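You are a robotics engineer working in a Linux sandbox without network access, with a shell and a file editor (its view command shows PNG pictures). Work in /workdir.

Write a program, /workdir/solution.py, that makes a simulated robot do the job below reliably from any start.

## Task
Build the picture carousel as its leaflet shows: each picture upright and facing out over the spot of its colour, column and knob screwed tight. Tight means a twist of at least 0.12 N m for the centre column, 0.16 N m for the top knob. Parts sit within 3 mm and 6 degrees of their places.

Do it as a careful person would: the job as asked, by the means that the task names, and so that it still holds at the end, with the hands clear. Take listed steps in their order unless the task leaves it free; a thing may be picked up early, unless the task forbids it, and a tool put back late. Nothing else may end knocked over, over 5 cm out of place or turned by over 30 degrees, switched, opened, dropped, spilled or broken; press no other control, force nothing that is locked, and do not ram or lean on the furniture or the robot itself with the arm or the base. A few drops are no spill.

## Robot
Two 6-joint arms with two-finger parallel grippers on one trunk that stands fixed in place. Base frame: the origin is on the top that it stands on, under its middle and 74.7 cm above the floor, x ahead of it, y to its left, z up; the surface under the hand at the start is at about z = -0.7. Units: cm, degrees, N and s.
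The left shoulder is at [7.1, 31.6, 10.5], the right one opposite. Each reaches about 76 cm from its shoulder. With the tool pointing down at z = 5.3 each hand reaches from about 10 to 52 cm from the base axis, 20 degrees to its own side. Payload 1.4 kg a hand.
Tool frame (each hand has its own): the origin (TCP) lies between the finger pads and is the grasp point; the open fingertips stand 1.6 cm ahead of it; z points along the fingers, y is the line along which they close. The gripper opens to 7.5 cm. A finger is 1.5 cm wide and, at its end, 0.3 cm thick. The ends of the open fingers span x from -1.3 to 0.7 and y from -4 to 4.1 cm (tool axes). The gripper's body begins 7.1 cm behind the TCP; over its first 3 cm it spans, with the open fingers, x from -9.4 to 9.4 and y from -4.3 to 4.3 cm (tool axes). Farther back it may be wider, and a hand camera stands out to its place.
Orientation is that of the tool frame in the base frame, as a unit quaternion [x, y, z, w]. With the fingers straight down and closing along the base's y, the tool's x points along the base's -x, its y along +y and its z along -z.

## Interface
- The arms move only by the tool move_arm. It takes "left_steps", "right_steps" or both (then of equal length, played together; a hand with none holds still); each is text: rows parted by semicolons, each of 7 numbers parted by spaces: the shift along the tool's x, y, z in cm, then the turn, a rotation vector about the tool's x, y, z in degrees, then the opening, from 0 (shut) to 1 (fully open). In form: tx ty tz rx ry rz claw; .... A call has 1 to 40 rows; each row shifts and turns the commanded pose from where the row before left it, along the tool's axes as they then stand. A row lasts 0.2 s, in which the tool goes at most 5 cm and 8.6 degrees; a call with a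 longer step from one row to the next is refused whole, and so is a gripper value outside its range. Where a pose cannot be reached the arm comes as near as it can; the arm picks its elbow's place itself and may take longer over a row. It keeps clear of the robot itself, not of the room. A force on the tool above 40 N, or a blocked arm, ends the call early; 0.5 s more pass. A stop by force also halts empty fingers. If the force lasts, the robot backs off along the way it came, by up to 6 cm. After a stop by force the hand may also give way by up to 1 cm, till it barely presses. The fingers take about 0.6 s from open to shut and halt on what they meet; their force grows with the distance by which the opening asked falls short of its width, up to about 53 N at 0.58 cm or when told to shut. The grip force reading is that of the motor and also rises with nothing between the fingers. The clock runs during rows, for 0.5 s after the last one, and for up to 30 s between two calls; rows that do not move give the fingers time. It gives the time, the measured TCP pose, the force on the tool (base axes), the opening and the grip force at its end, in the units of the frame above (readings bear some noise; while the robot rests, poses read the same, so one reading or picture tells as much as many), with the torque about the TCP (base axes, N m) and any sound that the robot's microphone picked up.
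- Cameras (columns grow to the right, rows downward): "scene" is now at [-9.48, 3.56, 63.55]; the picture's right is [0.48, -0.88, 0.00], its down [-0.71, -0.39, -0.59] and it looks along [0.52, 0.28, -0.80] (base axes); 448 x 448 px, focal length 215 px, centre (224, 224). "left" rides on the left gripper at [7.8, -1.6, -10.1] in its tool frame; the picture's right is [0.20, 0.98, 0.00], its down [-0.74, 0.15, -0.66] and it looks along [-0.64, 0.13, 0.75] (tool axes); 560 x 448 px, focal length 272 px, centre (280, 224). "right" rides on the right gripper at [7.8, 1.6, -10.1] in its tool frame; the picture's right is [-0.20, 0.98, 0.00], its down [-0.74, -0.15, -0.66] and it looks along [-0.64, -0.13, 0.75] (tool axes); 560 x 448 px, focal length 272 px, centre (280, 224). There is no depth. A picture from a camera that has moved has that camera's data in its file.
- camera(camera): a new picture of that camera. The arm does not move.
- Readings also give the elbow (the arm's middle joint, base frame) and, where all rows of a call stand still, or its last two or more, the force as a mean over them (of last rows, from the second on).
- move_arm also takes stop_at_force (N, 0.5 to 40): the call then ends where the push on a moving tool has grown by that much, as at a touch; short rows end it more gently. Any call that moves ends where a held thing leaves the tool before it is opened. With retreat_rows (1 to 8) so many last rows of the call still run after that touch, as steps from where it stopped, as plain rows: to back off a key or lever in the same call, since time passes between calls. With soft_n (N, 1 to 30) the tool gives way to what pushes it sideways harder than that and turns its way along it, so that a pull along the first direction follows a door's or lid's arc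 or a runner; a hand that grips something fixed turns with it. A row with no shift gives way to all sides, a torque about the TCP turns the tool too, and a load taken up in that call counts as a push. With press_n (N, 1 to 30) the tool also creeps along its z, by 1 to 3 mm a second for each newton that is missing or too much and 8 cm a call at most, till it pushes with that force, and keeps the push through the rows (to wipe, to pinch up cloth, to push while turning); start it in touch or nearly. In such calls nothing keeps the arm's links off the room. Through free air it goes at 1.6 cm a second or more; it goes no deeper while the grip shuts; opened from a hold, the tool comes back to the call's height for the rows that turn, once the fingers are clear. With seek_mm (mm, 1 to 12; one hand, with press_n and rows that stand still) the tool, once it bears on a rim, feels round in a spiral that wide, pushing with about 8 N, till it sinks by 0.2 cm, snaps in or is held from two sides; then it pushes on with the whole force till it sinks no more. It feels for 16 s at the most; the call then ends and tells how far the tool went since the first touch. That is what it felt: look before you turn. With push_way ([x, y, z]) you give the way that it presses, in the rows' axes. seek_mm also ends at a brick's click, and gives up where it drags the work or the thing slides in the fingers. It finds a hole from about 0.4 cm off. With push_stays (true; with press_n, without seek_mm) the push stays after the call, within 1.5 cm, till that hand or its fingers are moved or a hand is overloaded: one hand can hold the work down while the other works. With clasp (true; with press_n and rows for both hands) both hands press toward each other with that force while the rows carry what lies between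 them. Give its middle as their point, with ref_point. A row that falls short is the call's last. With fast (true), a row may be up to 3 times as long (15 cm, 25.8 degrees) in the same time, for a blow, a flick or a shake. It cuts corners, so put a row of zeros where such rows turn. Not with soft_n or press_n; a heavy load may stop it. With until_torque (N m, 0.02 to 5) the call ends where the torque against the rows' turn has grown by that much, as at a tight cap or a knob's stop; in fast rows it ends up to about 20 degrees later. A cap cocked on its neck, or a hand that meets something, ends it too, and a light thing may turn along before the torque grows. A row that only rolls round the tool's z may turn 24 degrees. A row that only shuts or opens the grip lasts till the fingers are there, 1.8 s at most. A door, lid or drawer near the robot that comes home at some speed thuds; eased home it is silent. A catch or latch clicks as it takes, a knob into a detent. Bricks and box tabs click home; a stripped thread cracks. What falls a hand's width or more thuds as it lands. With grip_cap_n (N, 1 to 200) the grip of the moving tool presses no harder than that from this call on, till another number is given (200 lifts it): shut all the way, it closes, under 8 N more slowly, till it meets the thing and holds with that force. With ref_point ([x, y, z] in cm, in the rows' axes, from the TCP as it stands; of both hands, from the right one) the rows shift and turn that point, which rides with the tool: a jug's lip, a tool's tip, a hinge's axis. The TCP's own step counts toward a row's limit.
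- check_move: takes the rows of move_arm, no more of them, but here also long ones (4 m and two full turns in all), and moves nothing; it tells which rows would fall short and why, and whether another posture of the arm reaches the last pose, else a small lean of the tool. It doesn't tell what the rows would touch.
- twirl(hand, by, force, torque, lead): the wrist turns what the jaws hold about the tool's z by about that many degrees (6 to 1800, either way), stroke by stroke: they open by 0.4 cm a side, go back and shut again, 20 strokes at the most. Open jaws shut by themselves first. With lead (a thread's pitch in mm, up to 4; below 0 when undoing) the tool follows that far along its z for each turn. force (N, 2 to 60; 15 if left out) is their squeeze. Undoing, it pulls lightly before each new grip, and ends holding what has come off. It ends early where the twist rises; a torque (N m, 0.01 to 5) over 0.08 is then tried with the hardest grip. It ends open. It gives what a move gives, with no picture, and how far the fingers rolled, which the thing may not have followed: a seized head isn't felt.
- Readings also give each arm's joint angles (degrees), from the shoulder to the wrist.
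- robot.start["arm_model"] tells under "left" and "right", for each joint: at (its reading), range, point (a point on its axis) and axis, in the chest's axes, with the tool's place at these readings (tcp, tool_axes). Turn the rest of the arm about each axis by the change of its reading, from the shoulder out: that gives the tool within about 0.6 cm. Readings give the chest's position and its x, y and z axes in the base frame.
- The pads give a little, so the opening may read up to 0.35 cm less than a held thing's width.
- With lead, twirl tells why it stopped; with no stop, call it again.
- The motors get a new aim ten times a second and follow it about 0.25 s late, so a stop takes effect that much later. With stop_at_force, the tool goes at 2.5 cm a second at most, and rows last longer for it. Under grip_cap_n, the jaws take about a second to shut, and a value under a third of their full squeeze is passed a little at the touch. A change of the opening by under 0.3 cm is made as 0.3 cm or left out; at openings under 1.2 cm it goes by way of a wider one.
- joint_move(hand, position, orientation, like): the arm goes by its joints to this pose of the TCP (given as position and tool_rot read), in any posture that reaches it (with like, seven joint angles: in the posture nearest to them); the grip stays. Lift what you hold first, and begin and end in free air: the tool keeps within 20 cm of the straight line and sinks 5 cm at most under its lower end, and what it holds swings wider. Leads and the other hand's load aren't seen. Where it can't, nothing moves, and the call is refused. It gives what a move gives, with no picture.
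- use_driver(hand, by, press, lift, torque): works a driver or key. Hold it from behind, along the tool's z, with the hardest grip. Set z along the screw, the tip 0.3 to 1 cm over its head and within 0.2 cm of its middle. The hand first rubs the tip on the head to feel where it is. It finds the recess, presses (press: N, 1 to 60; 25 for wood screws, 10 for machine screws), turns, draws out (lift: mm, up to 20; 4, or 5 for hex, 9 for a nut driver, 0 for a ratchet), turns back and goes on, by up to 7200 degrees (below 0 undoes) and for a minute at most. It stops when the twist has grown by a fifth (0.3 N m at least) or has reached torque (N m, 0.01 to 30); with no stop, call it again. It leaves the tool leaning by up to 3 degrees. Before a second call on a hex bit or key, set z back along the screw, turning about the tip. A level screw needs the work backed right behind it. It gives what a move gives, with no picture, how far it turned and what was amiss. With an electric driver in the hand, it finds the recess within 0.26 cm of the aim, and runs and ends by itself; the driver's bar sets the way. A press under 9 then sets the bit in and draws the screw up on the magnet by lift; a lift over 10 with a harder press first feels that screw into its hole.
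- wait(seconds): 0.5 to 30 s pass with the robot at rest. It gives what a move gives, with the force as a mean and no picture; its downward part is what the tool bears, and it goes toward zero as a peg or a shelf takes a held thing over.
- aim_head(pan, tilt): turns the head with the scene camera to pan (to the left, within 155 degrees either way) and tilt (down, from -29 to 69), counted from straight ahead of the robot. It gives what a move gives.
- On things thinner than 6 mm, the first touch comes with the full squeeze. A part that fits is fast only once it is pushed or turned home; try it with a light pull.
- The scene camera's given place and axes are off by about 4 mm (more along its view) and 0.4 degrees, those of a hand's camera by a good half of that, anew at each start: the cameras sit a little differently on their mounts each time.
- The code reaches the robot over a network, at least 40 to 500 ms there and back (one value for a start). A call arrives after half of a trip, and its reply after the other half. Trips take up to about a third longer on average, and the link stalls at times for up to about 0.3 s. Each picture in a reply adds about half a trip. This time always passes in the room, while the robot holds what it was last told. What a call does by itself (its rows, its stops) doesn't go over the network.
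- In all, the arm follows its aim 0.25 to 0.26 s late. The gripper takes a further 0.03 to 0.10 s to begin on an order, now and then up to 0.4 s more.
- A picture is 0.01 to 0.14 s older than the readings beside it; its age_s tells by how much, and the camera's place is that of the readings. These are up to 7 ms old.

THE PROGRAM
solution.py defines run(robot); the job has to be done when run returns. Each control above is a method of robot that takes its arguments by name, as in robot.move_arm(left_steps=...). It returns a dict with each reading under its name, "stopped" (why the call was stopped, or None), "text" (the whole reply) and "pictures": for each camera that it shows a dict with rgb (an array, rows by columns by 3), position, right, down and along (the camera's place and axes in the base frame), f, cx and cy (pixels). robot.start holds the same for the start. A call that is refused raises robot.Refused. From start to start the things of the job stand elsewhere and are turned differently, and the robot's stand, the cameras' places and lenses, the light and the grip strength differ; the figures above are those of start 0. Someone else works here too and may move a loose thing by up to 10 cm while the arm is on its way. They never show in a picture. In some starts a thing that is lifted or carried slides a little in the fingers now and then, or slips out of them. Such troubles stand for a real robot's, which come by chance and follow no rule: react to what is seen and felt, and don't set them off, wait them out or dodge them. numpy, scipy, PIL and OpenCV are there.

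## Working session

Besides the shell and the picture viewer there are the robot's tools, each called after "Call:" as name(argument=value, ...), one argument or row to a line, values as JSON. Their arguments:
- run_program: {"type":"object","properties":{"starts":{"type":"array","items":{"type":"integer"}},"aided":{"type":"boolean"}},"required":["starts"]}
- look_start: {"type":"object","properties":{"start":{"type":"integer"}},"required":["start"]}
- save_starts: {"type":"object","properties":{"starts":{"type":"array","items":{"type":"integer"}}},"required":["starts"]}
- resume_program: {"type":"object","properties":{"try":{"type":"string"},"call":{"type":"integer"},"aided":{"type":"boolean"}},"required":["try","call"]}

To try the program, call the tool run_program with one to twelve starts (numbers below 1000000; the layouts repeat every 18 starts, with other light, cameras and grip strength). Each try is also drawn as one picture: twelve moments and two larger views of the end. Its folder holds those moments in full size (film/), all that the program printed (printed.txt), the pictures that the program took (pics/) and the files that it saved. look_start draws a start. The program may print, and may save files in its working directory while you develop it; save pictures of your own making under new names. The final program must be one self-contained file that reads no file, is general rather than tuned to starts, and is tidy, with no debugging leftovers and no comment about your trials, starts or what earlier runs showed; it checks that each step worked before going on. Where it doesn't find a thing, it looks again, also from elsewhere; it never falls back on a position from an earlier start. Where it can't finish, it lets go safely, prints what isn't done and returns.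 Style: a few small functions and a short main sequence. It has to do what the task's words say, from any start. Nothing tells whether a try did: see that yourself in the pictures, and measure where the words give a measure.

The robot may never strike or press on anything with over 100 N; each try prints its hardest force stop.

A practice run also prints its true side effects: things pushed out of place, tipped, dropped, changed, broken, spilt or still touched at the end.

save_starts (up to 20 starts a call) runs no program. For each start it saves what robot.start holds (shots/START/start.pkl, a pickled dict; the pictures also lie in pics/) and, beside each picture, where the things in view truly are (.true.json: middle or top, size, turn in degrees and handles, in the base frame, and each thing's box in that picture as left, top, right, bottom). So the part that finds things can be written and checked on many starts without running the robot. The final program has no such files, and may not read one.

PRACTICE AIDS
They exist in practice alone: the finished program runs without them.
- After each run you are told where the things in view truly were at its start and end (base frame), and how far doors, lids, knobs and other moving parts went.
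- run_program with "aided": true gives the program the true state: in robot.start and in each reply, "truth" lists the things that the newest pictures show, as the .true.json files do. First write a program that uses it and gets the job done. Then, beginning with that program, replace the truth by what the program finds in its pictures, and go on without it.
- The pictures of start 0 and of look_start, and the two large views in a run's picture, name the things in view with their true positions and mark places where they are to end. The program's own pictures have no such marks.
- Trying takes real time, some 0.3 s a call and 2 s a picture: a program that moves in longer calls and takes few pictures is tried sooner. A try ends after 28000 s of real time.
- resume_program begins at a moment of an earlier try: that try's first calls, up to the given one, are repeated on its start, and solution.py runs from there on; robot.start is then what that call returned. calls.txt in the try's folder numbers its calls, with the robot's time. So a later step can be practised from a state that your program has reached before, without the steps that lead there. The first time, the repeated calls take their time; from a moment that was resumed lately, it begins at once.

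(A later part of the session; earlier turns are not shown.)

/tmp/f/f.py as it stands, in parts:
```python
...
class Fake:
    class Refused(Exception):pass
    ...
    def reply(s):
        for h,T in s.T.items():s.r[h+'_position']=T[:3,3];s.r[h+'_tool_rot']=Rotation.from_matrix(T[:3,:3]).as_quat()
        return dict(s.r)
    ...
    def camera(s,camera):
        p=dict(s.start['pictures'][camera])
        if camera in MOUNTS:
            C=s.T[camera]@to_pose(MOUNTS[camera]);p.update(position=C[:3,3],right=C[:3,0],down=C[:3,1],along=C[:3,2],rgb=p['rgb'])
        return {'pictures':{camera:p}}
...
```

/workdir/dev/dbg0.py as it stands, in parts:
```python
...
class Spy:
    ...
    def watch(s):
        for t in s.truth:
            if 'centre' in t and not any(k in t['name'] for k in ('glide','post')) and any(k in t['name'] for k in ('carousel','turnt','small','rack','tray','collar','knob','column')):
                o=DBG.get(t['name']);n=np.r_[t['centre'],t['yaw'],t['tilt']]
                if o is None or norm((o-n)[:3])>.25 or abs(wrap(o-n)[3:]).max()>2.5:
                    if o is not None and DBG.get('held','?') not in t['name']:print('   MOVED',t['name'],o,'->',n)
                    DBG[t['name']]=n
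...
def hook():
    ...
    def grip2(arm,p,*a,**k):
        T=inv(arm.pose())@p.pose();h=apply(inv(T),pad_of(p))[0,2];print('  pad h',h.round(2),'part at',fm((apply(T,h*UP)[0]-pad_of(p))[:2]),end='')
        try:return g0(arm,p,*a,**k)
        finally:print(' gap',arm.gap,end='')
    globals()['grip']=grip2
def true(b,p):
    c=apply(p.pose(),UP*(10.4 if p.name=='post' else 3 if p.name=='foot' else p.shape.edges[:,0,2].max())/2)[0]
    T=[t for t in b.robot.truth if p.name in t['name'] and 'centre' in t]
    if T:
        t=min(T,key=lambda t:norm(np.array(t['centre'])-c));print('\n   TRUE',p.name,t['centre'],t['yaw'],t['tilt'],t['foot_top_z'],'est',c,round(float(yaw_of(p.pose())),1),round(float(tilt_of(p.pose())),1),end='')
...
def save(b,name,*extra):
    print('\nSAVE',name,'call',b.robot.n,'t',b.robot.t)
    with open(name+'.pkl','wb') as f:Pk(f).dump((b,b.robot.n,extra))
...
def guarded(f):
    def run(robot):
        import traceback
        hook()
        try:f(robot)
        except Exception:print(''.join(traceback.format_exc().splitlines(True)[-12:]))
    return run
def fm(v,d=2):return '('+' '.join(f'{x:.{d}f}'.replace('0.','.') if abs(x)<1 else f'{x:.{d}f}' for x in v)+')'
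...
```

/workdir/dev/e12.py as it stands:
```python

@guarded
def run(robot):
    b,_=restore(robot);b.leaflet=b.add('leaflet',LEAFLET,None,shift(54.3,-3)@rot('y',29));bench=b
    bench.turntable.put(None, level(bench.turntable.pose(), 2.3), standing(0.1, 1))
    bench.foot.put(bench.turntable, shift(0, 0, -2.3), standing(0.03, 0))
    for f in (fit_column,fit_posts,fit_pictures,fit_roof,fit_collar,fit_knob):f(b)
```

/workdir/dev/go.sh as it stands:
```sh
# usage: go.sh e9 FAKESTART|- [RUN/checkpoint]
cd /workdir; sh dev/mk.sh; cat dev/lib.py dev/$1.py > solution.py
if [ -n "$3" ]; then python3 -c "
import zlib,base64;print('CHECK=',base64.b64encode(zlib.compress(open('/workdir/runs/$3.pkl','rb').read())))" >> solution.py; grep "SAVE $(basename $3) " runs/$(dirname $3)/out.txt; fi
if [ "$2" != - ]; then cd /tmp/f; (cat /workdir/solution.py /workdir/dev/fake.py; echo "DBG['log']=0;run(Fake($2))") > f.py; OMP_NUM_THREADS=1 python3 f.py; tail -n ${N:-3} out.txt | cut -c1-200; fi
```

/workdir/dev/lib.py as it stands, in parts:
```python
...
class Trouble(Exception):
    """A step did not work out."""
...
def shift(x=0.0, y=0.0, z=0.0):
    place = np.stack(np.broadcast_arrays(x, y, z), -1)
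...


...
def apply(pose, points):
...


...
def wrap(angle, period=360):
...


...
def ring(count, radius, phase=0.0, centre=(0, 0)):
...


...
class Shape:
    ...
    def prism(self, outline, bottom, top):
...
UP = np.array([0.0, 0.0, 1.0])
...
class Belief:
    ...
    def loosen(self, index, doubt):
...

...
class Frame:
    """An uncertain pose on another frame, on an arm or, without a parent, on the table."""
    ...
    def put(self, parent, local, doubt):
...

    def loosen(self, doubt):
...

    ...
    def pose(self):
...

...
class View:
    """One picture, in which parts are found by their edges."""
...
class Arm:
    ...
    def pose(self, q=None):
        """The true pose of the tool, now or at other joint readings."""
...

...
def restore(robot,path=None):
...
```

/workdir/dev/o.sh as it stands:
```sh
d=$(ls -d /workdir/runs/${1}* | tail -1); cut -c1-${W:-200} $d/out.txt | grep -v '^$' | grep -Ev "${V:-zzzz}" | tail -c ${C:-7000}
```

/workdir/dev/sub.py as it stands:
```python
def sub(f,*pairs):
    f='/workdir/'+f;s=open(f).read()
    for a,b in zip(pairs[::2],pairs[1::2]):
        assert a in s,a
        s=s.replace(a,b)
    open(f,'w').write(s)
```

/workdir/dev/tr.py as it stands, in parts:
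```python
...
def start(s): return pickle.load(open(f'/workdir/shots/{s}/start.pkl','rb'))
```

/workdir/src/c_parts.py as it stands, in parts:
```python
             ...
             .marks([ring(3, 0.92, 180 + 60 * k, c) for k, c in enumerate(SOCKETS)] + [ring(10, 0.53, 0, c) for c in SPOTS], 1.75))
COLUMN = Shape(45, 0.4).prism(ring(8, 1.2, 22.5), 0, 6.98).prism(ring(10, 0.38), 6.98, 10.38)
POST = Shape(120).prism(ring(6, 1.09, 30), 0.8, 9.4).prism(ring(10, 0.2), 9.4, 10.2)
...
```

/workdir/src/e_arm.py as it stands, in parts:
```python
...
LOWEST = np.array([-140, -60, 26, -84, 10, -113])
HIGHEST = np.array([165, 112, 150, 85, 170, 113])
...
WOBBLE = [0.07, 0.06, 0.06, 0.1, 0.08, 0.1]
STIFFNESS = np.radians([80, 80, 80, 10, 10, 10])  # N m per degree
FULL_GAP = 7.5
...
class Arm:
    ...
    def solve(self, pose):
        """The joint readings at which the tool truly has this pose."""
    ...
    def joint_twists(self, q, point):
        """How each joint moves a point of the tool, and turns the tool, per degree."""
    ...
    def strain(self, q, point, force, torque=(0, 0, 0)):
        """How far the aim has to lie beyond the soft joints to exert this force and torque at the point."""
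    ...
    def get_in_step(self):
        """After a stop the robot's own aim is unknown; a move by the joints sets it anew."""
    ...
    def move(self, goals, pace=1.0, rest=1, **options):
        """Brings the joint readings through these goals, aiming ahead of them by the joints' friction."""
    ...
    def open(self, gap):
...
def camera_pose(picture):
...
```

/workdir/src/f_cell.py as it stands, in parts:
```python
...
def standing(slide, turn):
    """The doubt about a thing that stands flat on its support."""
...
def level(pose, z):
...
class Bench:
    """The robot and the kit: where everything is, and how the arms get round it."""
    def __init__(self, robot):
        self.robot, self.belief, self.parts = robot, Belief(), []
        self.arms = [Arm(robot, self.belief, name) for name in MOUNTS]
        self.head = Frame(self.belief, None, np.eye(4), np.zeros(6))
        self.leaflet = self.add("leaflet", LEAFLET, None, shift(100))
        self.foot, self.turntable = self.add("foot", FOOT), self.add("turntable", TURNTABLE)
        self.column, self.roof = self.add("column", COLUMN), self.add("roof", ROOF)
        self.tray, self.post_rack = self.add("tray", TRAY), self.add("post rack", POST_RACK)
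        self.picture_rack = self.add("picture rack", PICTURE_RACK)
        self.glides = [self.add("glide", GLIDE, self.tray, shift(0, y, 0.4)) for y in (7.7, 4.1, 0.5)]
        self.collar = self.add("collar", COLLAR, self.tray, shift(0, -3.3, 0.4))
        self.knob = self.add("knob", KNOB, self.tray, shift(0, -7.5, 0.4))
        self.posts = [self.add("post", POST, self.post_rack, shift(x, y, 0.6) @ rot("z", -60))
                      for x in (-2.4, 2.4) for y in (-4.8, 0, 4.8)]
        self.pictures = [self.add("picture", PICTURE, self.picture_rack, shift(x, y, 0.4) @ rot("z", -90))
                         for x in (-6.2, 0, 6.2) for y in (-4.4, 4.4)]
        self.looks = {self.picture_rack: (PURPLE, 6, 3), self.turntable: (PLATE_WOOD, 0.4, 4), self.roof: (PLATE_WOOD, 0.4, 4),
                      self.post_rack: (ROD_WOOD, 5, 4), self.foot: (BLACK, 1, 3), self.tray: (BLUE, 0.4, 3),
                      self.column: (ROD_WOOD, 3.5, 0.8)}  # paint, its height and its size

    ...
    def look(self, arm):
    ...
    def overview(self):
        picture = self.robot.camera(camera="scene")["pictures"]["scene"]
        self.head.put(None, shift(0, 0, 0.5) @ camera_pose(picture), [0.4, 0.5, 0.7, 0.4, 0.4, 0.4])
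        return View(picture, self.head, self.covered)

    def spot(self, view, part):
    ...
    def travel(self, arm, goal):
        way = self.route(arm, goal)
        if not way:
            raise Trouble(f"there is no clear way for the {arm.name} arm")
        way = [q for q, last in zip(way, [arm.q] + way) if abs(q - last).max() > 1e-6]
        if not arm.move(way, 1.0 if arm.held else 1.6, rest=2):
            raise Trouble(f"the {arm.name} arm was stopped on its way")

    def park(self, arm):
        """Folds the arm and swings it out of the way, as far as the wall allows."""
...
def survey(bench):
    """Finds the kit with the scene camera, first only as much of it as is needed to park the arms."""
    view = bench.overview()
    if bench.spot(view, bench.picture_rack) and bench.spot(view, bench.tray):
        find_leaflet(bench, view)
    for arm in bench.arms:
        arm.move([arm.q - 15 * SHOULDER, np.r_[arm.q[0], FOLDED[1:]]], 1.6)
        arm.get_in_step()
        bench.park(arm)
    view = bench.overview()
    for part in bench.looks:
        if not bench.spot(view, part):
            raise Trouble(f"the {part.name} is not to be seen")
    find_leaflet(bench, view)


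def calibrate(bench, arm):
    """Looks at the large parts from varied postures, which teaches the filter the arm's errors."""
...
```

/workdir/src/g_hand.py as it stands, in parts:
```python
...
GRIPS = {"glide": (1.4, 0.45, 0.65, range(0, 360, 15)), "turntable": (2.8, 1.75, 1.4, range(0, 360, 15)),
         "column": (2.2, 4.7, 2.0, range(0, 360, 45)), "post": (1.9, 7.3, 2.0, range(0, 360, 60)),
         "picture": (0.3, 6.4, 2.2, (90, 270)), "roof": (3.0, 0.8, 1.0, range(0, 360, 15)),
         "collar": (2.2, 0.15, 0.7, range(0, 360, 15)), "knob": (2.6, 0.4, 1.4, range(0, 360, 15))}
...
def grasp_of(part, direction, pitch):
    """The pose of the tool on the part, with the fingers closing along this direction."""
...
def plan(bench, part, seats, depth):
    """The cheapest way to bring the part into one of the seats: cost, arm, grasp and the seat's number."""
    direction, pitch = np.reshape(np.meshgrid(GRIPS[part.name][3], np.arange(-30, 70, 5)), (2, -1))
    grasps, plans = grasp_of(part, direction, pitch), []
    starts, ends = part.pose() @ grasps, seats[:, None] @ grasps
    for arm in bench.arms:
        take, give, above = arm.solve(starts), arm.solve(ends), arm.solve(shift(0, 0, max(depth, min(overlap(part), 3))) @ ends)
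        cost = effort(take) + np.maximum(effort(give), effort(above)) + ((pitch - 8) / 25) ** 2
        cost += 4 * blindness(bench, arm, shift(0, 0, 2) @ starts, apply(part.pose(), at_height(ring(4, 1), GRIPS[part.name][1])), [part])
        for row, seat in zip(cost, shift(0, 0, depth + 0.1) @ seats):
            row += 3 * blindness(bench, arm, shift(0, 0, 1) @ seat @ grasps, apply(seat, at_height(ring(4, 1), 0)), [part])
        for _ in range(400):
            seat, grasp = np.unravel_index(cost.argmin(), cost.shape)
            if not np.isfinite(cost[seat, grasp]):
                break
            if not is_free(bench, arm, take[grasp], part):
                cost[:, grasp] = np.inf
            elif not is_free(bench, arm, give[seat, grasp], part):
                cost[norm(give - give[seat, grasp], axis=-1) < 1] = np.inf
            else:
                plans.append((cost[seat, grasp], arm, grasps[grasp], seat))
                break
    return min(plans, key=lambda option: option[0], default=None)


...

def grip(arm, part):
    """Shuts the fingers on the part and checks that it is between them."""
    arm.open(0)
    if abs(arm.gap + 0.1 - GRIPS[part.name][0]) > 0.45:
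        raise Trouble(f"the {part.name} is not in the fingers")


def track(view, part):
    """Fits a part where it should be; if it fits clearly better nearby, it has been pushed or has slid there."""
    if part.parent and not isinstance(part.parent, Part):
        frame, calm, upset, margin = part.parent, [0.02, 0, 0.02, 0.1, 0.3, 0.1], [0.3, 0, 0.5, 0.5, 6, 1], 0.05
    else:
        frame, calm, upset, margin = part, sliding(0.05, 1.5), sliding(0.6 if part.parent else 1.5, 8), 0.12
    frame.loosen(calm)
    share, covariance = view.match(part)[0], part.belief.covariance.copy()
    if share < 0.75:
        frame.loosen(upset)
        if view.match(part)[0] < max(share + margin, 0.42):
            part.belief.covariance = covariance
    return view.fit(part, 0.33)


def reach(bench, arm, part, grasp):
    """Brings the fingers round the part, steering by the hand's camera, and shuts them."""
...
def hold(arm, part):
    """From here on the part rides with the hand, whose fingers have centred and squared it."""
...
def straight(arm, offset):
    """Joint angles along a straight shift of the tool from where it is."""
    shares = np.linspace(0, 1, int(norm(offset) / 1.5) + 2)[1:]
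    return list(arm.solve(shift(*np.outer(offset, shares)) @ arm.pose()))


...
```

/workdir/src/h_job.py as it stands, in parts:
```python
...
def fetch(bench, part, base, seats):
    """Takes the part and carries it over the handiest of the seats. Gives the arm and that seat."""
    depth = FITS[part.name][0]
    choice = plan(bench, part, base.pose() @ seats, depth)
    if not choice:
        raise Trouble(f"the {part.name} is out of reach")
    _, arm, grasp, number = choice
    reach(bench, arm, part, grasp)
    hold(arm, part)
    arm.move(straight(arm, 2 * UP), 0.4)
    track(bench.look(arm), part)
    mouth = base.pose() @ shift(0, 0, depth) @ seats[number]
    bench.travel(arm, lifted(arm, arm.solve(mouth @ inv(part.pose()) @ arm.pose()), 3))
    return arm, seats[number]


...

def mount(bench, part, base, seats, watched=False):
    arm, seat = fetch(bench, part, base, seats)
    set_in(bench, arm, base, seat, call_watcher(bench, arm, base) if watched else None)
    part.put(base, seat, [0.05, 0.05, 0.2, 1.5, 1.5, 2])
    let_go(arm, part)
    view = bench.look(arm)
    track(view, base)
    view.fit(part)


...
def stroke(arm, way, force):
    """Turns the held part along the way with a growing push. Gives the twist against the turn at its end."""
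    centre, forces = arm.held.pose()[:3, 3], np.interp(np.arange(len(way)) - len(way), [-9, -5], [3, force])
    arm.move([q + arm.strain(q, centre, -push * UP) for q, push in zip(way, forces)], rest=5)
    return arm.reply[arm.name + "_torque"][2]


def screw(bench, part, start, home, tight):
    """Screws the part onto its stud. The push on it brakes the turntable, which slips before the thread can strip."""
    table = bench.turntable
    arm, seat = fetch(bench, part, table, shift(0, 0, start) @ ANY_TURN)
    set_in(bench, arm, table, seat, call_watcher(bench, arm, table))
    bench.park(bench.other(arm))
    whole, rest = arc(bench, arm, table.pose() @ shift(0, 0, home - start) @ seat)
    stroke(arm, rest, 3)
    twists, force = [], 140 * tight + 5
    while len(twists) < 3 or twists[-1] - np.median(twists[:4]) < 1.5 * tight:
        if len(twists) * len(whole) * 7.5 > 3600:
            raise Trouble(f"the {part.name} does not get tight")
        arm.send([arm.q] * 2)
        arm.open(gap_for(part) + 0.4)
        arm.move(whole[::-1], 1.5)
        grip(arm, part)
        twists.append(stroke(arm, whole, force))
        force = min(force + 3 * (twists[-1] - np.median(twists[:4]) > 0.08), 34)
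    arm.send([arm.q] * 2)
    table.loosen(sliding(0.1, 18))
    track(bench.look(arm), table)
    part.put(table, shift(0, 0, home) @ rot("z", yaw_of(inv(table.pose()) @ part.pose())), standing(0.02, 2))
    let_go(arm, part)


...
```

```bash
cd /workdir; wc runs/024*/out.txt; W=600 C=60000 sh dev/o.sh | head -c 7000
```

```text
  44  561 3030 runs/024_start10/out.txt
TAKE column t=0 call=151 left pitch 15 [3, 48, 51, 69, 85, -17]
  #0 column 0.73 (-.2 -.1 -.5 -.2 .3 2.9) m5.2 m1.4 m1.0 m0.9 m0.5
  #1 column 0.77 (.1 .1 -.4 .2 .1 1.6) m1.2 m0.4
  #2 column 0.74 (.2 .0 -.3 .1 -.0 .4) m0.4
  #3 column 0.71 (.2 .1 -.2 .1 .1 .1)  pad h 6.02 part at (-.39 .04) gap 2.11
  #4 column 0.72 
  #5 turntable 0.77 , column 0.63 
  #6 turntable 0.75 , column 0.50  ERR (-.05 .10 -.01) z 7.35 tilt 4 0 m5.4 m2.4 m0.6
  #7 turntable 0.80 , column 0.60 
  #8 turntable 0.75 , column 0.60  ERR (-.01 .06 .13) z 5.25 tilt 1 0 m0.5
   hover (.14 -.03 .89) (-0 -1 3) F 2 dip (.05 -.07 -.44) (0 1 3) F 4 shake (.06 -.06 -.44) (0 1 3) F 4
  #9 turntable 0.77 , column 0.57 
  #10 turntable 0.75 , column 0.44 (-.1 .3 -.1 .0 -.0 -.1) ERR (-.06 .02 .03) z 4.05 tilt 1 1
   press (.03 -.03 -.41) (-0 1 3) F 3 s14/3/3:0.06  pad h 6.06 part at (-.43 .00) gap 2.11 s25/22/20:0.04  pad h 6.06 part at (-.43 .00) gap 2.12   MOVED turntable [ 19.8  -3.1   3.9 -67.    0. ] -> [ 19.8  -3.1   3.9 -70.    0. ]
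 s25/22/20:0.06  pad h 6.06 part at (-.43 .00) gap 2.12 s25/22/18:0.03  pad h 6.06 part at (-.43 .00) gap 2.11   MOVED turntable [ 19.8  -3.1   3.9 -70.    0. ] -> [ 19.8  -3.1   3.9 -73.    0. ]
 s25/22/19:0.05  pad h 6.06 part at (-.43 .00) gap 2.11 s25/22/19:0.07  pad h 6.06 part at (-.43 .00) gap 2.12   MOVED turntable [ 19.8  -3.1   3.9 -73.    0. ] -> [ 19.8  -3.1   3.9 -76.    0. ]
 s25/22/20:0.05  pad h 6.06 part at (-.43 .00) gap 2.11 s25/22/19:0.07  pad h 6.06 part at (-.43 .00) gap 2.11   MOVED turntable [ 19.8  -3.1   3.9 -76.    0. ] -> [  19.9   -3.1    3.9 -165.     0. ]
 s25/22/19:0.18  pad h 6.06 part at (-.43 .00) gap 2.11   MOVED turntable [  19.9   -3.1    3.9 -165.     0. ] -> [19.9 -3.1  3.9 15.   0. ]
 s25/25/22:0.21  pad h 6.06 part at (-.43 .00) gap 2.11   MOVED turntable [19.9 -3.1  3.9 15.   0. ] -> [  19.9   -3.1    3.9 -164.     0. ]
 s25/28/25:0.2  pad h 6.06 part at (-.43 .00) gap 2.11   MOVED turntable [  19.9   -3.1    3.9 -164.     0. ] -> [19.9 -3.1  3.9 16.   0. ]
 s25/31/26:0.25
  #11 turntable 0.72 (-.1 -.1 -.1 -.1 .1 22.1)   MOVED turntable [19.9 -3.1  3.9 16.   0. ] -> [20.4 -4.6  4.3 17.  10. ]
 ERR (-.49 1.00 -.06) z 3.55 tilt 10 10
SAVE c242 call 242 t 558.5
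TAKE post t=558.5 call=242 left pitch 15 [11, 26, 80, 66, 99, 42]
  #12 post rack 0.67 , post 0.81  m2.6 m1.0 m0.5 m0.4
  #13 post rack 0.69 , post 0.84  m0.3
  #14 post rack 0.66 , post 0.81   pad h 8.78 part at (.01 .04) gap 1.85
  #15 post 0.82 
  #16 turntable 0.16 NO , post 0.78     return line_up(arm, sight, 1.0, tolerance)
  File "solution.py", line 916, in line_up
    target, point = sight()
                    ~~~~~^^
  File "solution.py", line 1004, in sight
    watch(bench, arm, base, watcher)
    ~~~~~^^^^^^^^^^^^^^^^^^^^^^^^^^^
  File "solution.py", line 1301, in g
    r=f(*a,**k);after(r,*a,**k);return r
  File "solution.py", line 998, in watch
    raise Trouble(f"the {thing.name} is not where it should be")
<run_path>.Trouble: the turntable is not where it should be
```

```bash
cd /workdir; grep -E '^ *(23[6-9]|24[0-2])\b' runs/024_start10/calls.txt | cut -c1-250; cd dev; python3 - <<'E'
from lib import *
b,_=restore(None,'/workdir/runs/024_start10/c242.pkl');a=b.arms[0];print(a.q,a.aim,a.pose()[:3,3],b.turntable.pose()[:3,3])
E
```

```text
236 543.7 s move_arm
237 550.9 s move_arm
238 552.2 s move_arm
239 552.5 s camera
240 554.5 s move_arm
241 555.9 s move_arm
242 558.5 s move_arm
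[ 64.74  21.    61.38  87.78  76.15 -96.73] [ 64.9   20.28  60.31  87.5   76.86 -96.74] [22.26 -7.27 21.08] [19.73 -3.25  2.3 ]
```

```bash
cd /workdir/dev && python3 - <<'E'
from sub import sub
sub('src/c_parts.py','0, 6.98).prism(ring(10, 0.38), 6.98, 10.38)','0, 6.95).prism(ring(10, 0.38), 6.95, 10.32)')
sub('src/g_hand.py','''    """Joint angles along a straight shift of the tool from where it is."""
    shares = np.linspace(0, 1, int(norm(offset) / 1.5) + 2)[1:]
    return list(arm.solve(shift(*np.outer(offset, shares)) @ arm.pose()))
''','''    """Joint angles along a straight shift of the tool, which leans outward where wrist or elbow near their stops."""
    poses = shift(*np.outer(offset, np.linspace(0, 1, int(norm(offset) / 1.5) + 2)[1:])) @ arm.pose()
    axis = arm.joint_twists(arm.q, np.zeros(3))[3:, 3]
    for _ in range(12):
        q = arm.solve(poses)
        lean = np.maximum(q[:, 3] - HIGHEST[3] - 1, LOWEST[2] - q[:, 2]).clip(0) / 3
        poses[:, :3, :3] = Rotation.from_rotvec(np.outer(-lean, axis), degrees=True).as_matrix() @ poses[:, :3, :3]
    return list(q)
''','def track(view, part):','def track(view, part, far=1.5):','0.6 if part.parent else 1.5','0.6 if part.parent else far')
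sub('src/f_cell.py','''        self.head = Frame(self.belief, None, np.eye(4), np.zeros(6))
''','''        self.head = Frame(self.belief, None, shift(0, 0, 0.5) @ camera_pose(robot.start["pictures"]["scene"]), [0.4, 0.5, 0.7, 0.4, 0.4, 0.4])
''','''        picture = self.robot.camera(camera="scene")["pictures"]["scene"]
        self.head.put(None, shift(0, 0, 0.5) @ camera_pose(picture), [0.4, 0.5, 0.7, 0.4, 0.4, 0.4])
        return View(picture, self.head, self.covered)
''','''        self.head.loosen([0.1] * 6)
        return View(self.robot.camera(camera="scene")["pictures"]["scene"], self.head, self.covered)
''','''        if not arm.move(way, 1.0''','''        self.belief.loosen(arm.index[:6], DRIFT)
        if not arm.move(way, 1.0''')
sub('src/e_arm.py','STIFFNESS =','DRIFT = [0.04, 0.08, 0.08, 0.1, 0.05, 0.05]\nSTIFFNESS =')
sub('src/h_job.py','''    arm.move([q + arm.strain(q, centre, -push * UP) for q, push in zip(way, forces)], rest=5)
''','''    goals = [q + arm.strain(q, centre, -push * UP) for q, push in zip(way, forces)]
    arm.move(goals[:-5:2] + goals[-5:], 2)
''','arm.move(whole[::-1], 1.5)','arm.move(whole[::-3], 3)',
'''    twists, force = [], 140 * tight + 5
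    while len(twists) < 3 or twists[-1] - np.median(twists[:4]) < 1.5 * tight:''','''    twists, force = [], 150 * tight + 8
    while len(twists) < 3 or twists[-1] - np.median(twists[:4]) < 1.4 * tight:''',
'''        force = min(force + 3 * (twists[-1] - np.median(twists[:4]) > 0.08), 34)
''','''        if twists[-1] - np.median(twists[:4]) > 0.08 and arm.reply[arm.name + "_contact_force"][2] < 31:
            force += 3
''','''    choice = plan(bench, part, base.pose() @ seats, depth)
    if not choice:
        raise Trouble(f"the {part.name} is out of reach")
    _, arm, grasp, number = choice
    reach(bench, arm, part, grasp)
    hold(arm, part)
    arm.move(straight(arm, 2 * UP), 0.4)
    track(bench.look(arm), part)
''','''    choice = plan(bench, part, base.pose() @ seats, depth)
    if not choice:
        raise Trouble(f"the {part.name} is out of reach")
    _, arm, grasp, number = choice
    if not arm.held:
        reach(bench, arm, part, grasp)
        hold(arm, part)
        arm.move(straight(arm, 2 * UP), 0.4)
        track(bench.look(arm), part)
''','''def mount(bench''','''def recover(bench):
    """Draws the hands back, and looks where everything is now."""
    for arm in bench.arms:
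        if arm.held and not is_gripped(arm, arm.held):
            arm.held.put(None, level(arm.held.pose(), 0), standing(3, 30))
            arm.held = None
        if not arm.held:
            arm.open(max(arm.opening, min(arm.gap + 1.7, FULL_GAP)))
        arm.move(straight(arm, np.clip(22 - arm.pose()[2, 3], 0.1, 10) * UP), 0.3)
        if not arm.in_step:
            arm.get_in_step()
    for arm in sorted(bench.arms, key=lambda arm: bool(arm.held)):
        bench.park(arm)
    view = bench.overview()
    for part in bench.looks:
        if not part.parent:
            track(view, part, far=4)


def persistent(action):
    """Lets an action recover and try again."""
    def attempts(bench, *arguments, **options):
        for _ in range(3):
            try:
                return action(bench, *arguments, **options)
            except Trouble as trouble:
                print(f"Trying again, since {trouble}.")
                recover(bench)
        return action(bench, *arguments, **options)
    return attempts


@persistent
def mount(bench''','def screw(bench','@persistent\ndef screw(bench')
sub('src/g_hand.py','''def grip(arm, part):''','''def is_gripped(arm, part):
    return abs(arm.gap + 0.1 - GRIPS[part.name][0]) < 0.45


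def grip(arm, part):''','if abs(arm.gap + 0.1 - GRIPS[part.name][0]) > 0.45:','if not is_gripped(arm, part):',
'''    grasps, plans = grasp_of(part, direction, pitch), []
''','''    grasps, plans, holders = grasp_of(part, direction, pitch), [], [arm for arm in bench.arms if arm.held is part]
    if holders:
        grasps, pitch = inv(part.pose()) @ holders[0].pose()[None], 0
''','''    for arm in bench.arms:
        take,''','''    for arm in holders or bench.arms:
        take,''')
open('/workdir/dev/e13.py','w').write('''
@guarded
def run(robot):
    b=Bench(Spy(robot));survey(b)
    for a in b.arms: calibrate(b,a)
    save(b,'cal')
    for f in (fit_glides,fit_turntable,fit_column,fit_posts,fit_pictures,fit_roof,fit_collar,fit_knob):f(b)
    for a in b.arms:b.park(a)
''')
sub('dev/dbg0.py',"""    c=apply(p.pose(),UP*(10.4""","""    c=apply(p.pose(),UP*(10.4""","print('  pad h',h.round(2),'part at',","arm.held or print(' pad',h.round(2),","finally:print(' gap',arm.gap,end='')","finally:arm.held or print(' gap',arm.gap,end='')",
"print('   MOVED',t['name'],o,'->',n)","print(' MOVED',t['name'].replace('small ',''),fm((n-o)[:3],1),round(wrap(n[3]-o[3])),'tilt',int(n[4]),end='')",".max()>2.5",".max()>3.5",
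"splitlines(True)[-12:]","splitlines(True)[-1:]),file=sys.stdout);traceback.print_exc(file=open('tb.txt','w')")
E
for s in 0 9 12; do N=1 sh go.sh e13 $s; grep -E 'TAKE|TURN|Try|Error' /tmp/f/out.txt | sed -E 's/ t=[0-9.]+ call=[0-9]+//; s/\[.*//; s/TAKE //' | tr '\n' ' '; done
```

```text
SAVE c651 call 651 t 747.9000000000264
column left pitch 15  post left pitch 15  post left pitch 15  post left pitch 15  post left pitch 10  post left pitch 15  post left pitch 15  picture right pitch 15  column right pitch 5  column right pitch 5  TURNED 140 picture right pitch 15  column right pitch 5  TURNED -60 picture right pitch 15  column right pitch 10  TURNED -60 picture right pitch 15  column right pitch 10  TURNED -60 picture right pitch 15  picture left pitch 30  roof left pitch 15  collar right pitch 10  knob right pitch 15  SAVE c651 call 651 t 747.9000000000264
column left pitch 15  post left pitch 15  post left pitch 15  post left pitch 15  post left pitch 10  post left pitch 15  post left pitch 15  picture right pitch 15  column right pitch 5  column right pitch 5  TURNED 140 picture right pitch 15  column right pitch 5  TURNED -60 picture right pitch 15  column right pitch 10  TURNED -60 picture right pitch 15  column right pitch 10  TURNED -60 picture right pitch 15  picture left pitch 30  roof left pitch 15  collar right pitch 10  knob right pitch 15  SAVE c651 call 651 t 747.9000000000264
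column left pitch 15  post left pitch 15  post left pitch 15  post left pitch 15  post left pitch 10  post left pitch 15  post left pitch 15  picture right pitch 15  column right pitch 5  column right pitch 5  TURNED 140 picture right pitch 15  column right pitch 5  TURNED -60 picture right pitch 15  column right pitch 10  TURNED -60 picture right pitch 15  column right pitch 10  TURNED -60 picture right pitch 15  picture left pitch 30  roof left pitch 15  collar right pitch 10  knob right pitch 15    File "/tmp/f/f.py", line 1403
    except Exception:print(''.join(traceback.format_exc().splitlines(True)[-1:]),file=sys.stdout);traceback.print_exc(file=open('tb.txt','w')))
                                                                                                                                              ^
SyntaxError: unmatched ')'
  File "/tmp/f/f.py", line 1403
    except Exception:print(''.join(traceback.format_exc().splitlines(True)[-1:]),file=sys.stdout);traceback.print_exc(file=open('tb.txt','w')))
                                                                                                                                              ^
SyntaxError: unmatched ')'
  File "/tmp/f/f.py", line 1403
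    except Exception:print(''.join(traceback.format_exc().splitlines(True)[-1:]),file=sys.stdout);traceback.print_exc(file=open('tb.txt','w')))
                                                                                                                                              ^
SyntaxError: unmatched ')'
```

```bash
cd /workdir/dev && python3 - <<'E'
from sub import sub
sub('dev/dbg0.py',"open('tb.txt','w')))","open('tb.txt','w'))")
E
cat > fk.sh <<'E'
# fk.sh START : kinematic dry run of solution.py
mkdir -p /tmp/f$1; cd /tmp/f$1; rm -f *; (cat /workdir/solution.py /workdir/dev/fake.py; echo "DBG['log']=0;run(Fake($1))") > f.py; OMP_NUM_THREADS=1 python3 f.py
echo "$1: $(grep -E 'TAKE|TURN|Try|Error|Trouble' out.txt | sed -E 's/ t=[0-9.]+ call=[0-9]+//; s/ \[.*//; s/TAKE (...)[a-z]* (.)[a-z]* pitch /\1.\2/' | cut -c1-120| tr '\n' ' ') arcs $(grep -oE ' s [0-9]+' out.txt | uniq | tr -d '\n')"
E
sh go.sh e13 -; time (for s in 0 9 48 14 11 6; do echo $s; done | xargs -P2 -n1 sh fk.sh)
```

```text
9:   #1 picture rack 0.63 , turntable 0.42 (.2 .0 -1.6 -.1 .3 .9), roof 0.34 NO Trouble: the roof is not to be seen  arcs 
48:   #1 picture rack 0.60 , turntable 0.35 NO Trouble: the turntable is not to be seen  arcs 
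0: gli.l10 gli.l10 gli.l15 tur.l10 col.l10 pos.l10 pos.l10 pos.l10 pos.l10 pos.l15 pos.l15 col.l10 col.l10 TURNED -100 pic.l15 col.l5 col.l5 TURNED -120 pic.r25 pic.l15 col.l5 TURNED -60 pic.l15 col.l5 TURNED -60 pic.l25 col.l5 TURNED -60 pic.l15 roo.l10 col.l15 kno.l20  arcs  s 17 s 31 s 11 s 19
11:   #1 picture rack 0.64 , turntable 0.34 NO Trouble: the turntable is not to be seen  arcs 
14: gli.r10 gli.r10 gli.r5 tur.r10 col.l35 pos.r20 pos.r15 pos.r30 pos.r15 pos.r25 pos.r20 col.r10 TURNED -80 pic.r20 col.r10 TURNED -60 pic.r15 col.r10 TURNED -60 pic.r20 col.r10 TURNED -60 pic.r20 col.r10 TURNED -60 pic.r20 col.r10 TURNED -60 pic.r20 roo.r20 col.r15 kno.r15  arcs  s 8 s 13 s 10 s 13
6: gli.r20 gli.r10 gli.r10 tur.r40 Trying again, since the column is out of reach.   #48 picture rack 0.60 , turntable 0.22 NO , roof 0.47 (-.7 -.3 1.4 .2 -.1 .7), post rack 0.53 , tray 0.73 (.2 -.1 -.2    #49 picture rack 0.60 , turntable 0.19 NO , roof 0.47 (-.8 -.4 1.4 .1 -.1 .3), post rack 0.53 , tray 0.73 (.3 -.1 -.3    #50 picture rack 0.60 , turntable 0.22 NO , roof 0.46 (-.8 -.4 1.3 .1 -.1 .1), post rack 0.53 (.2 .1 -.2 -.1 -.1 .0),   arcs 
real	1m7.371s
user	1m54.278s
sys	0m3.685s
```

Call:
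run_program(
  starts=[1,7,9,48,14,4],
  aided=true,
)

```text
start 1: the program ran to its end; ended at 215 s after 98 calls; force stops 0; side effects: pc glide is still touched; picture: runs/025_start1/film.png
truly, at the start (base frame, cm): carousel foot middle [35.1, 10.1, 1.1], turned -65.0 degrees; nylon glide middle [44.6, -7.9, 0.6], turned 85.0 degrees; nylon glide middle [44.3, -11.5, 0.6], turned 85.0 degrees; turntable middle [30.6, 32.6, 1.9], turned -10.0 degrees; grooved post middle [47.9, 31.2, 5.4], turned -66.0 degrees; grooved post middle [47.3, 26.5, 5.4], turned -66.0 degrees; grooved post middle [46.8, 21.7, 5.4], turned -66.0 degrees; grooved post middle [52.6, 30.7, 5.4], turned -66.0 degrees; grooved post middle [52.1, 25.9, 5.4], turned -66.0 degrees; grooved post middle [51.6, 21.2, 5.4], turned -66.0 degrees; small red picture middle [29.3, -16.2, 4.4], turned -96.0 degrees; small yellow picture middle [24.2, -6.7, 4.4], turned -96.0 degrees; small green picture middle [36.5, -8.1, 4.4], turned -96.0 degrees; small blue picture middle [23.2, -15.5, 4.4], turned -96.0 degrees; small orange picture middle [35.5, -16.9, 4.4], turned -96.0 degrees; small purple picture middle [30.3, -7.4, 4.4], turned -96.0 degrees
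truly, at the end (base frame, cm): carousel foot middle [35.1, 10.1, 1.1], turned -65.0 degrees; nylon glide middle [39.7, 11.6, 6.9], turned 100.0 degrees; nylon glide middle [44.8, -5.5, 0.6], turned 83.0 degrees; nylon glide middle [44.3, -9.1, 0.6], turned 83.0 degrees; turntable middle [30.6, 32.6, 1.9], turned -10.0 degrees; grooved post middle [47.9, 31.2, 5.4], turned -66.0 degrees; grooved post middle [47.3, 26.5, 5.4], turned -66.0 degrees; grooved post middle [46.8, 21.7, 5.4], turned -66.0 degrees; grooved post middle [52.6, 30.7, 5.4], turned -66.0 degrees; grooved post middle [52.1, 25.9, 5.4], turned -66.0 degrees; grooved post middle [51.6, 21.2, 5.4], turned -66.0 degrees; small red picture middle [29.3, -16.2, 4.4], turned -96.0 degrees; small yellow picture middle [24.2, -6.7, 4.4], turned -96.0 degrees; small green picture middle [36.5, -8.1, 4.4], turned -96.0 degrees; small blue picture middle [23.2, -15.5, 4.4], turned -96.0 degrees; small orange picture middle [35.5, -16.9, 4.4], turned -96.0 degrees

start 7: the program ran to its end; ended at 505 s after 257 calls; force stops 0; side effects: pc glide is still touched; picture: runs/025_start7/film.png
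truly, at the start (base frame, cm): carousel foot middle [23.2, -2.4, 1.0], turned 8.0 degrees; nylon glide middle [41.3, -10.5, 0.4], turned 81.0 degrees; nylon glide middle [40.7, -14.0, 0.4], turned 81.0 degrees; nylon glide middle [40.1, -17.6, 0.4], turned 81.0 degrees; turntable middle [24.8, 19.0, 1.7], turned 146.0 degrees; grooved post middle [44.7, 20.0, 5.3], turned -67.0 degrees; grooved post middle [44.2, 15.2, 5.3], turned -67.0 degrees; grooved post middle [43.6, 10.4, 5.3], turned -67.0 degrees; grooved post middle [49.5, 19.4, 5.3], turned -67.0 degrees; grooved post middle [49.0, 14.6, 5.3], turned -67.0 degrees; grooved post middle [48.4, 9.9, 5.3], turned -67.0 degrees; small red picture middle [26.1, -27.4, 4.2], turned -97.0 degrees; small yellow picture middle [20.9, -17.9, 4.2], turned -97.0 degrees; small green picture middle [33.2, -19.4, 4.2], turned -97.0 degrees; small blue picture middle [19.9, -26.7, 4.2], turned -97.0 degrees; small orange picture middle [32.2, -28.1, 4.2], turned -97.0 degrees
truly, at the end (base frame, cm): carousel foot middle [23.2, -2.4, 1.0], turned 8.0 degrees; nylon glide middle [27.8, -3.3, 3.6], turned 89.0 degrees; nylon glide middle [40.7, -14.0, 0.4], turned 81.0 degrees; nylon glide middle [40.1, -17.6, 0.4], turned 81.0 degrees; turntable middle [24.8, 19.0, 1.7], turned 146.0 degrees; grooved post middle [44.7, 20.0, 5.3], turned -67.0 degrees; grooved post middle [44.2, 15.2, 5.3], turned -67.0 degrees; grooved post middle [43.6, 10.4, 5.3], turned -67.0 degrees; grooved post middle [49.5, 19.4, 5.3], turned -67.0 degrees; grooved post middle [49.0, 14.6, 5.3], turned -67.0 degrees; grooved post middle [48.4, 9.9, 5.3], turned -67.0 degrees; small red picture middle [26.1, -27.4, 4.2], turned -97.0 degrees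; small yellow picture middle [20.9, -17.9, 4.2], turned -97.0 degrees; small green picture middle [33.2, -19.4, 4.2], turned -97.0 degrees; small blue picture middle [19.9, -26.7, 4.2], turned -97.0 degrees; small orange picture middle [32.2, -28.1, 4.2], turned -97.0 degrees

start 9: the program ran to its end; ended at 12 s after 7 calls; force stops 0; side effects: none; picture: runs/025_start9/film.png
truly, at the start (base frame, cm): carousel foot middle [49.2, 28.6, 1.2], turned 44.0 degrees; nylon glide middle [49.1, 10.6, 0.7], turned 44.0 degrees; nylon glide middle [46.5, 8.1, 0.7], turned 44.0 degrees; turntable middle [36.5, 43.7, 2.0], turned 148.0 degrees; grooved post middle [71.9, 41.6, 5.5], turned -99.0 degrees; grooved post middle [68.9, 37.9, 5.5], turned -99.0 degrees; grooved post middle [65.8, 34.2, 5.5], turned -99.0 degrees; grooved post middle [75.6, 38.6, 5.5], turned -99.0 degrees; grooved post middle [72.6, 34.9, 5.5], turned -99.0 degrees; grooved post middle [69.5, 31.1, 5.5], turned -99.0 degrees; small red picture middle [30.6, 11.9, 4.4], turned -129.0 degrees; small yellow picture middle [31.4, 22.6, 4.4], turned -129.0 degrees; small green picture middle [41.0, 14.8, 4.4], turned -129.0 degrees; small blue picture middle [25.8, 15.8, 4.4], turned -129.0 degrees; small orange picture middle [35.4, 8.0, 4.4], turned -129.0 degrees; small purple picture middle [36.2, 18.7, 4.4], turned -129.0 degrees
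truly, at the end (base frame, cm): carousel foot middle [49.2, 28.6, 1.2], turned 44.0 degrees; nylon glide middle [49.1, 10.6, 0.7], turned 44.0 degrees; nylon glide middle [46.5, 8.1, 0.7], turned 44.0 degrees; turntable middle [36.5, 43.7, 2.0], turned 148.0 degrees; grooved post middle [71.9, 41.6, 5.5], turned -99.0 degrees; grooved post middle [68.9, 37.9, 5.5], turned -99.0 degrees; grooved post middle [65.8, 34.2, 5.5], turned -99.0 degrees; grooved post middle [75.6, 38.6, 5.5], turned -99.0 degrees; grooved post middle [72.6, 34.9, 5.5], turned -99.0 degrees; grooved post middle [69.5, 31.1, 5.5], turned -99.0 degrees; small red picture middle [30.6, 11.9, 4.4], turned -129.0 degrees; small yellow picture middle [31.4, 22.6, 4.4], turned -129.0 degrees; small green picture middle [41.0, 14.8, 4.4], turned -129.0 degrees; small blue picture middle [25.8, 15.8, 4.4], turned -129.0 degrees; small orange picture middle [35.4, 8.0, 4.4], turned -129.0 degrees; small purple picture middle [36.2, 18.7, 4.4], turned -129.0 degrees

start 48: the program ran to its end; ended at 559 s after 308 calls; force stops 0; side effects: pc glide is still touched; picture: runs/025_start48/film.png
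truly, at the start (base frame, cm): carousel foot middle [22.2, 39.3, 1.2], turned 130.0 degrees; turntable middle [11.0, 60.6, 2.0], turned 73.0 degrees; grooved post middle [37.9, 64.3, 5.5], turned -57.0 degrees; grooved post middle [38.2, 59.5, 5.5], turned -57.0 degrees; grooved post middle [38.5, 54.7, 5.5], turned -57.0 degrees; grooved post middle [43.0, 59.8, 5.5], turned -57.0 degrees; grooved post middle [43.3, 55.0, 5.5], turned -57.0 degrees; small red picture middle [27.8, 14.4, 4.5], turned -87.0 degrees; small yellow picture middle [21.0, 22.8, 4.5], turned -87.0 degrees; small green picture middle [33.4, 23.6, 4.5], turned -87.0 degrees; small blue picture middle [21.6, 14.0, 4.5], turned -87.0 degrees; small orange picture middle [33.9, 14.8, 4.5], turned -87.0 degrees; small purple picture middle [27.2, 23.2, 4.5], turned -87.0 degrees; carousel roof middle [28.4, 84.5, 0.7], turned -170.0 degrees; centre column middle [34.1, 72.0, 4.9], turned -52.0 degrees; top knob middle [41.4, 17.8, 1.2], turned -88.0 degrees
truly, at the end (base frame, cm): carousel foot middle [22.2, 39.3, 1.2], turned 130.0 degrees; nylon glide middle [27.2, 38.3, 3.9], turned 121.0 degrees; nylon glide middle [41.0, 29.5, 0.7], turned 92.0 degrees; turntable middle [11.0, 60.6, 2.0], turned 73.0 degrees; grooved post middle [37.9, 64.3, 5.5], turned -57.0 degrees; grooved post middle [38.2, 59.5, 5.5], turned -57.0 degrees; grooved post middle [38.5, 54.7, 5.5], turned -57.0 degrees; grooved post middle [43.0, 59.8, 5.5], turned -57.0 degrees; grooved post middle [43.3, 55.0, 5.5], turned -57.0 degrees; small red picture middle [27.8, 14.4, 4.5], turned -87.0 degrees; small yellow picture middle [21.0, 22.8, 4.5], turned -87.0 degrees; small green picture middle [33.4, 23.6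, 4.5], turned -87.0 degrees; small blue picture middle [21.6, 14.0, 4.5], turned -87.0 degrees; small orange picture middle [33.9, 14.8, 4.5], turned -87.0 degrees; small purple picture middle [27.2, 23.2, 4.5], turned -87.0 degrees; carousel roof middle [28.4, 84.5, 0.7], turned -170.0 degrees

start 14: the program ran to its end; ended at 195 s after 108 calls; force stops 0; side effects: pc glide is still touched; picture: runs/025_start14/film.png
truly, at the start (base frame, cm): carousel foot middle [22.2, -20.5, 1.1], turned -7.0 degrees; nylon glide middle [47.1, -31.0, 0.6], turned 86.0 degrees; nylon glide middle [46.8, -34.6, 0.6], turned 86.0 degrees; nylon glide middle [46.5, -38.2, 0.6], turned 86.0 degrees; turntable middle [22.1, -0.3, 1.9], turned -90.0 degrees; grooved post middle [42.0, 6.1, 5.4], turned -55.0 degrees; grooved post middle [42.3, 1.4, 5.4], turned -55.0 degrees; grooved post middle [42.7, -3.4, 5.4], turned -55.0 degrees; grooved post middle [46.7, 6.5, 5.4], turned -55.0 degrees; grooved post middle [47.1, 1.7, 5.4], turned -55.0 degrees; grooved post middle [47.5, -3.0, 5.4], turned -55.0 degrees; small red picture middle [32.9, -44.0, 4.3], turned -85.0 degrees; small yellow picture middle [26.0, -35.7, 4.3], turned -85.0 degrees; small green picture middle [38.3, -34.7, 4.3], turned -85.0 degrees; small orange picture middle [39.0, -43.5, 4.3], turned -85.0 degrees; small purple picture middle [32.1, -35.2, 4.3], turned -85.0 degrees
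truly, at the end (base frame, cm): carousel foot middle [22.2, -20.5, 1.1], turned -7.0 degrees; nylon glide middle [27.3, -22.7, 5.2], turned 119.0 degrees; turntable middle [22.1, -0.3, 1.9], turned -90.0 degrees; grooved post middle [42.0, 6.1, 5.4], turned -55.0 degrees; grooved post middle [42.3, 1.4, 5.4], turned -55.0 degrees; grooved post middle [42.7, -3.4, 5.4], turned -55.0 degrees; grooved post middle [46.7, 6.5, 5.4], turned -55.0 degrees; grooved post middle [47.1, 1.7, 5.4], turned -55.0 degrees; grooved post middle [47.5, -3.0, 5.4], turned -55.0 degrees; small red picture middle [32.9, -44.0, 4.3], turned -85.0 degrees; small yellow picture middle [26.0, -35.7, 4.3], turned -85.0 degrees; small green picture middle [38.3, -34.7, 4.3], turned -85.0 degrees; small blue picture middle [26.7, -44.5, 4.3], turned -85.0 degrees; small orange picture middle [39.0, -43.5, 4.3], turned -85.0 degrees; small purple picture middle [32.1, -35.2, 4.3], turned -85.0 degrees; carousel roof middle [21.2, 20.1, 0.5], turned -96.0 degrees

start 4: the program ran to its end; ended at 15 s after 8 calls; force stops 0; side effects: none; picture: runs/025_start4/film.png
truly, at the start (base frame, cm): carousel foot middle [27.7, 29.6, 0.8], turned 92.0 degrees; turntable middle [19.8, 51.2, 1.5], turned -16.0 degrees; grooved post middle [44.3, 55.8, 5.1], turned -63.0 degrees; grooved post middle [44.1, 51.0, 5.1], turned -63.0 degrees; grooved post middle [43.8, 46.2, 5.1], turned -63.0 degrees; grooved post middle [49.1, 55.5, 5.1], turned -63.0 degrees; grooved post middle [48.9, 50.7, 5.1], turned -63.0 degrees; grooved post middle [48.6, 45.9, 5.1], turned -63.0 degrees; small red picture middle [28.6, 7.4, 4.0], turned -93.0 degrees; small yellow picture middle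 [22.9, 16.5, 4.0], turned -93.0 degrees; small green picture middle [35.2, 15.8, 4.0], turned -93.0 degrees; small blue picture middle [22.4, 7.7, 4.0], turned -93.0 degrees; small orange picture middle [34.8, 7.0, 4.0], turned -93.0 degrees; small purple picture middle [29.1, 16.1, 4.0], turned -93.0 degrees; carousel roof middle [14.7, 73.6, 0.2], turned -101.0 degrees; brass collar middle [42.8, 14.3, 0.1], turned 93.0 degrees
truly, at the end (base frame, cm): carousel foot middle [27.7, 29.6, 0.8], turned 92.0 degrees; turntable middle [19.8, 51.2, 1.5], turned -16.0 degrees; grooved post middle [44.3, 55.8, 5.1], turned -63.0 degrees; grooved post middle [44.1, 51.0, 5.1], turned -63.0 degrees; grooved post middle [43.8, 46.2, 5.1], turned -63.0 degrees; grooved post middle [49.1, 55.5, 5.1], turned -63.0 degrees; grooved post middle [48.9, 50.7, 5.1], turned -63.0 degrees; grooved post middle [48.6, 45.9, 5.1], turned -63.0 degrees; small red picture middle [28.6, 7.4, 4.0], turned -93.0 degrees; small yellow picture middle [22.9, 16.5, 4.0], turned -93.0 degrees; small green picture middle [35.2, 15.8, 4.0], turned -93.0 degrees; small blue picture middle [22.4, 7.7, 4.0], turned -93.0 degrees; small orange picture middle [34.8, 7.0, 4.0], turned -93.0 degrees; small purple picture middle [29.1, 16.1, 4.0], turned -93.0 degrees; carousel roof middle [14.7, 73.6, 0.2], turned -101.0 degrees; brass collar middle [42.8, 14.3, 0.1], turned 93.0 degrees
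```

```bash
cd /workdir; cat > dev/s.sh <<'E'
for d in /workdir/runs/$1*; do echo "$(basename $d): $(grep -oE 'TAKE [a-z]+|Trying again.*|[A-Za-z]*Error.*|Trouble.*|Refused.*| ! .*' $d/out.txt | sed -E 's/TAKE (....)[a-z]*/\1/; s/Trying again, since the/~/' | cut -c1-110 | uniq -c | sed -E 's/^ *1 //; s/^ +//' | tr '\n' ' ')"; done
E
sh dev/s.sh 025
```

```text
025_start1: glid 3 ~ glide is not where it should be. Trouble: the glide is not where it should be 
025_start14: glid ~ glide is not where it should be. ! move_arm right hand out of reach, approached as far as the arm can: row 28 (row 28: the arm would meet the  ! move_arm right hand out of reach, approached as far as the arm can: row 4 (row 4: the arm would meet the ro ! move_arm right hand out of reach, approached as far as the arm can: row 3 (row 3: the arm would meet the ro ! move_arm right hand out of reach, approached as far as the arm can: row 1 (row 1: the arm would meet the ro ! move_arm right hand out of reach, approached as far as the arm can: row 3 (row 3: the arm would meet the ro ! move_arm right hand out of reach, approached as far as the arm can: row 5 (row 5: the arm would meet the ro ! move_arm right hand out of reach, approached as far as the arm can: row 6 (row 6: the arm would meet the ro ! move_arm right hand out of reach, approached as far as the arm can: row 7 (row 7: the arm would meet the ro ! move_arm right hand out of reach, approached as far as the arm can: row 4 (row 4: the arm would meet the ro 3  ! move_arm right hand out of reach, approached as far as the arm can: row 5 (row 5: the arm would meet the ro 5  ! move_arm right hand out of reach, approached as far as the arm can: row 4 (row 4: the arm would meet the ro ! move_arm right hand out of reach, approached as far as the arm can: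 row 5 (row 5: the arm would meet the ro ! move_arm right hand out of reach, approached as far as the arm can: row 7 (row 7: the arm would meet the ro ! move_arm right hand out of reach, approached as far as the arm can: row 5 (row 5: the arm would meet the ro ~ right hand could not be lined up. 2  ! move_arm right hand out of reach, approached as far as the arm can: row 1 (row 1: the arm would meet the ro 
025_start4: Trouble: the roof is not to be seen 
025_start48: glid ~ glide is not where it should be. ! move_arm left hand out of reach, approached as far as the arm can: row 6 (row 6: the arm would meet the rob ~ left hand could not be lined up. ~ glide does not go in. Trouble: the glide does not go in 
025_start7: glid ~ glide is not where it should be. 2 ~ glide does not go in. Trouble: the glide does not go in 
025_start9: Trouble: the column is not to be seen 
```

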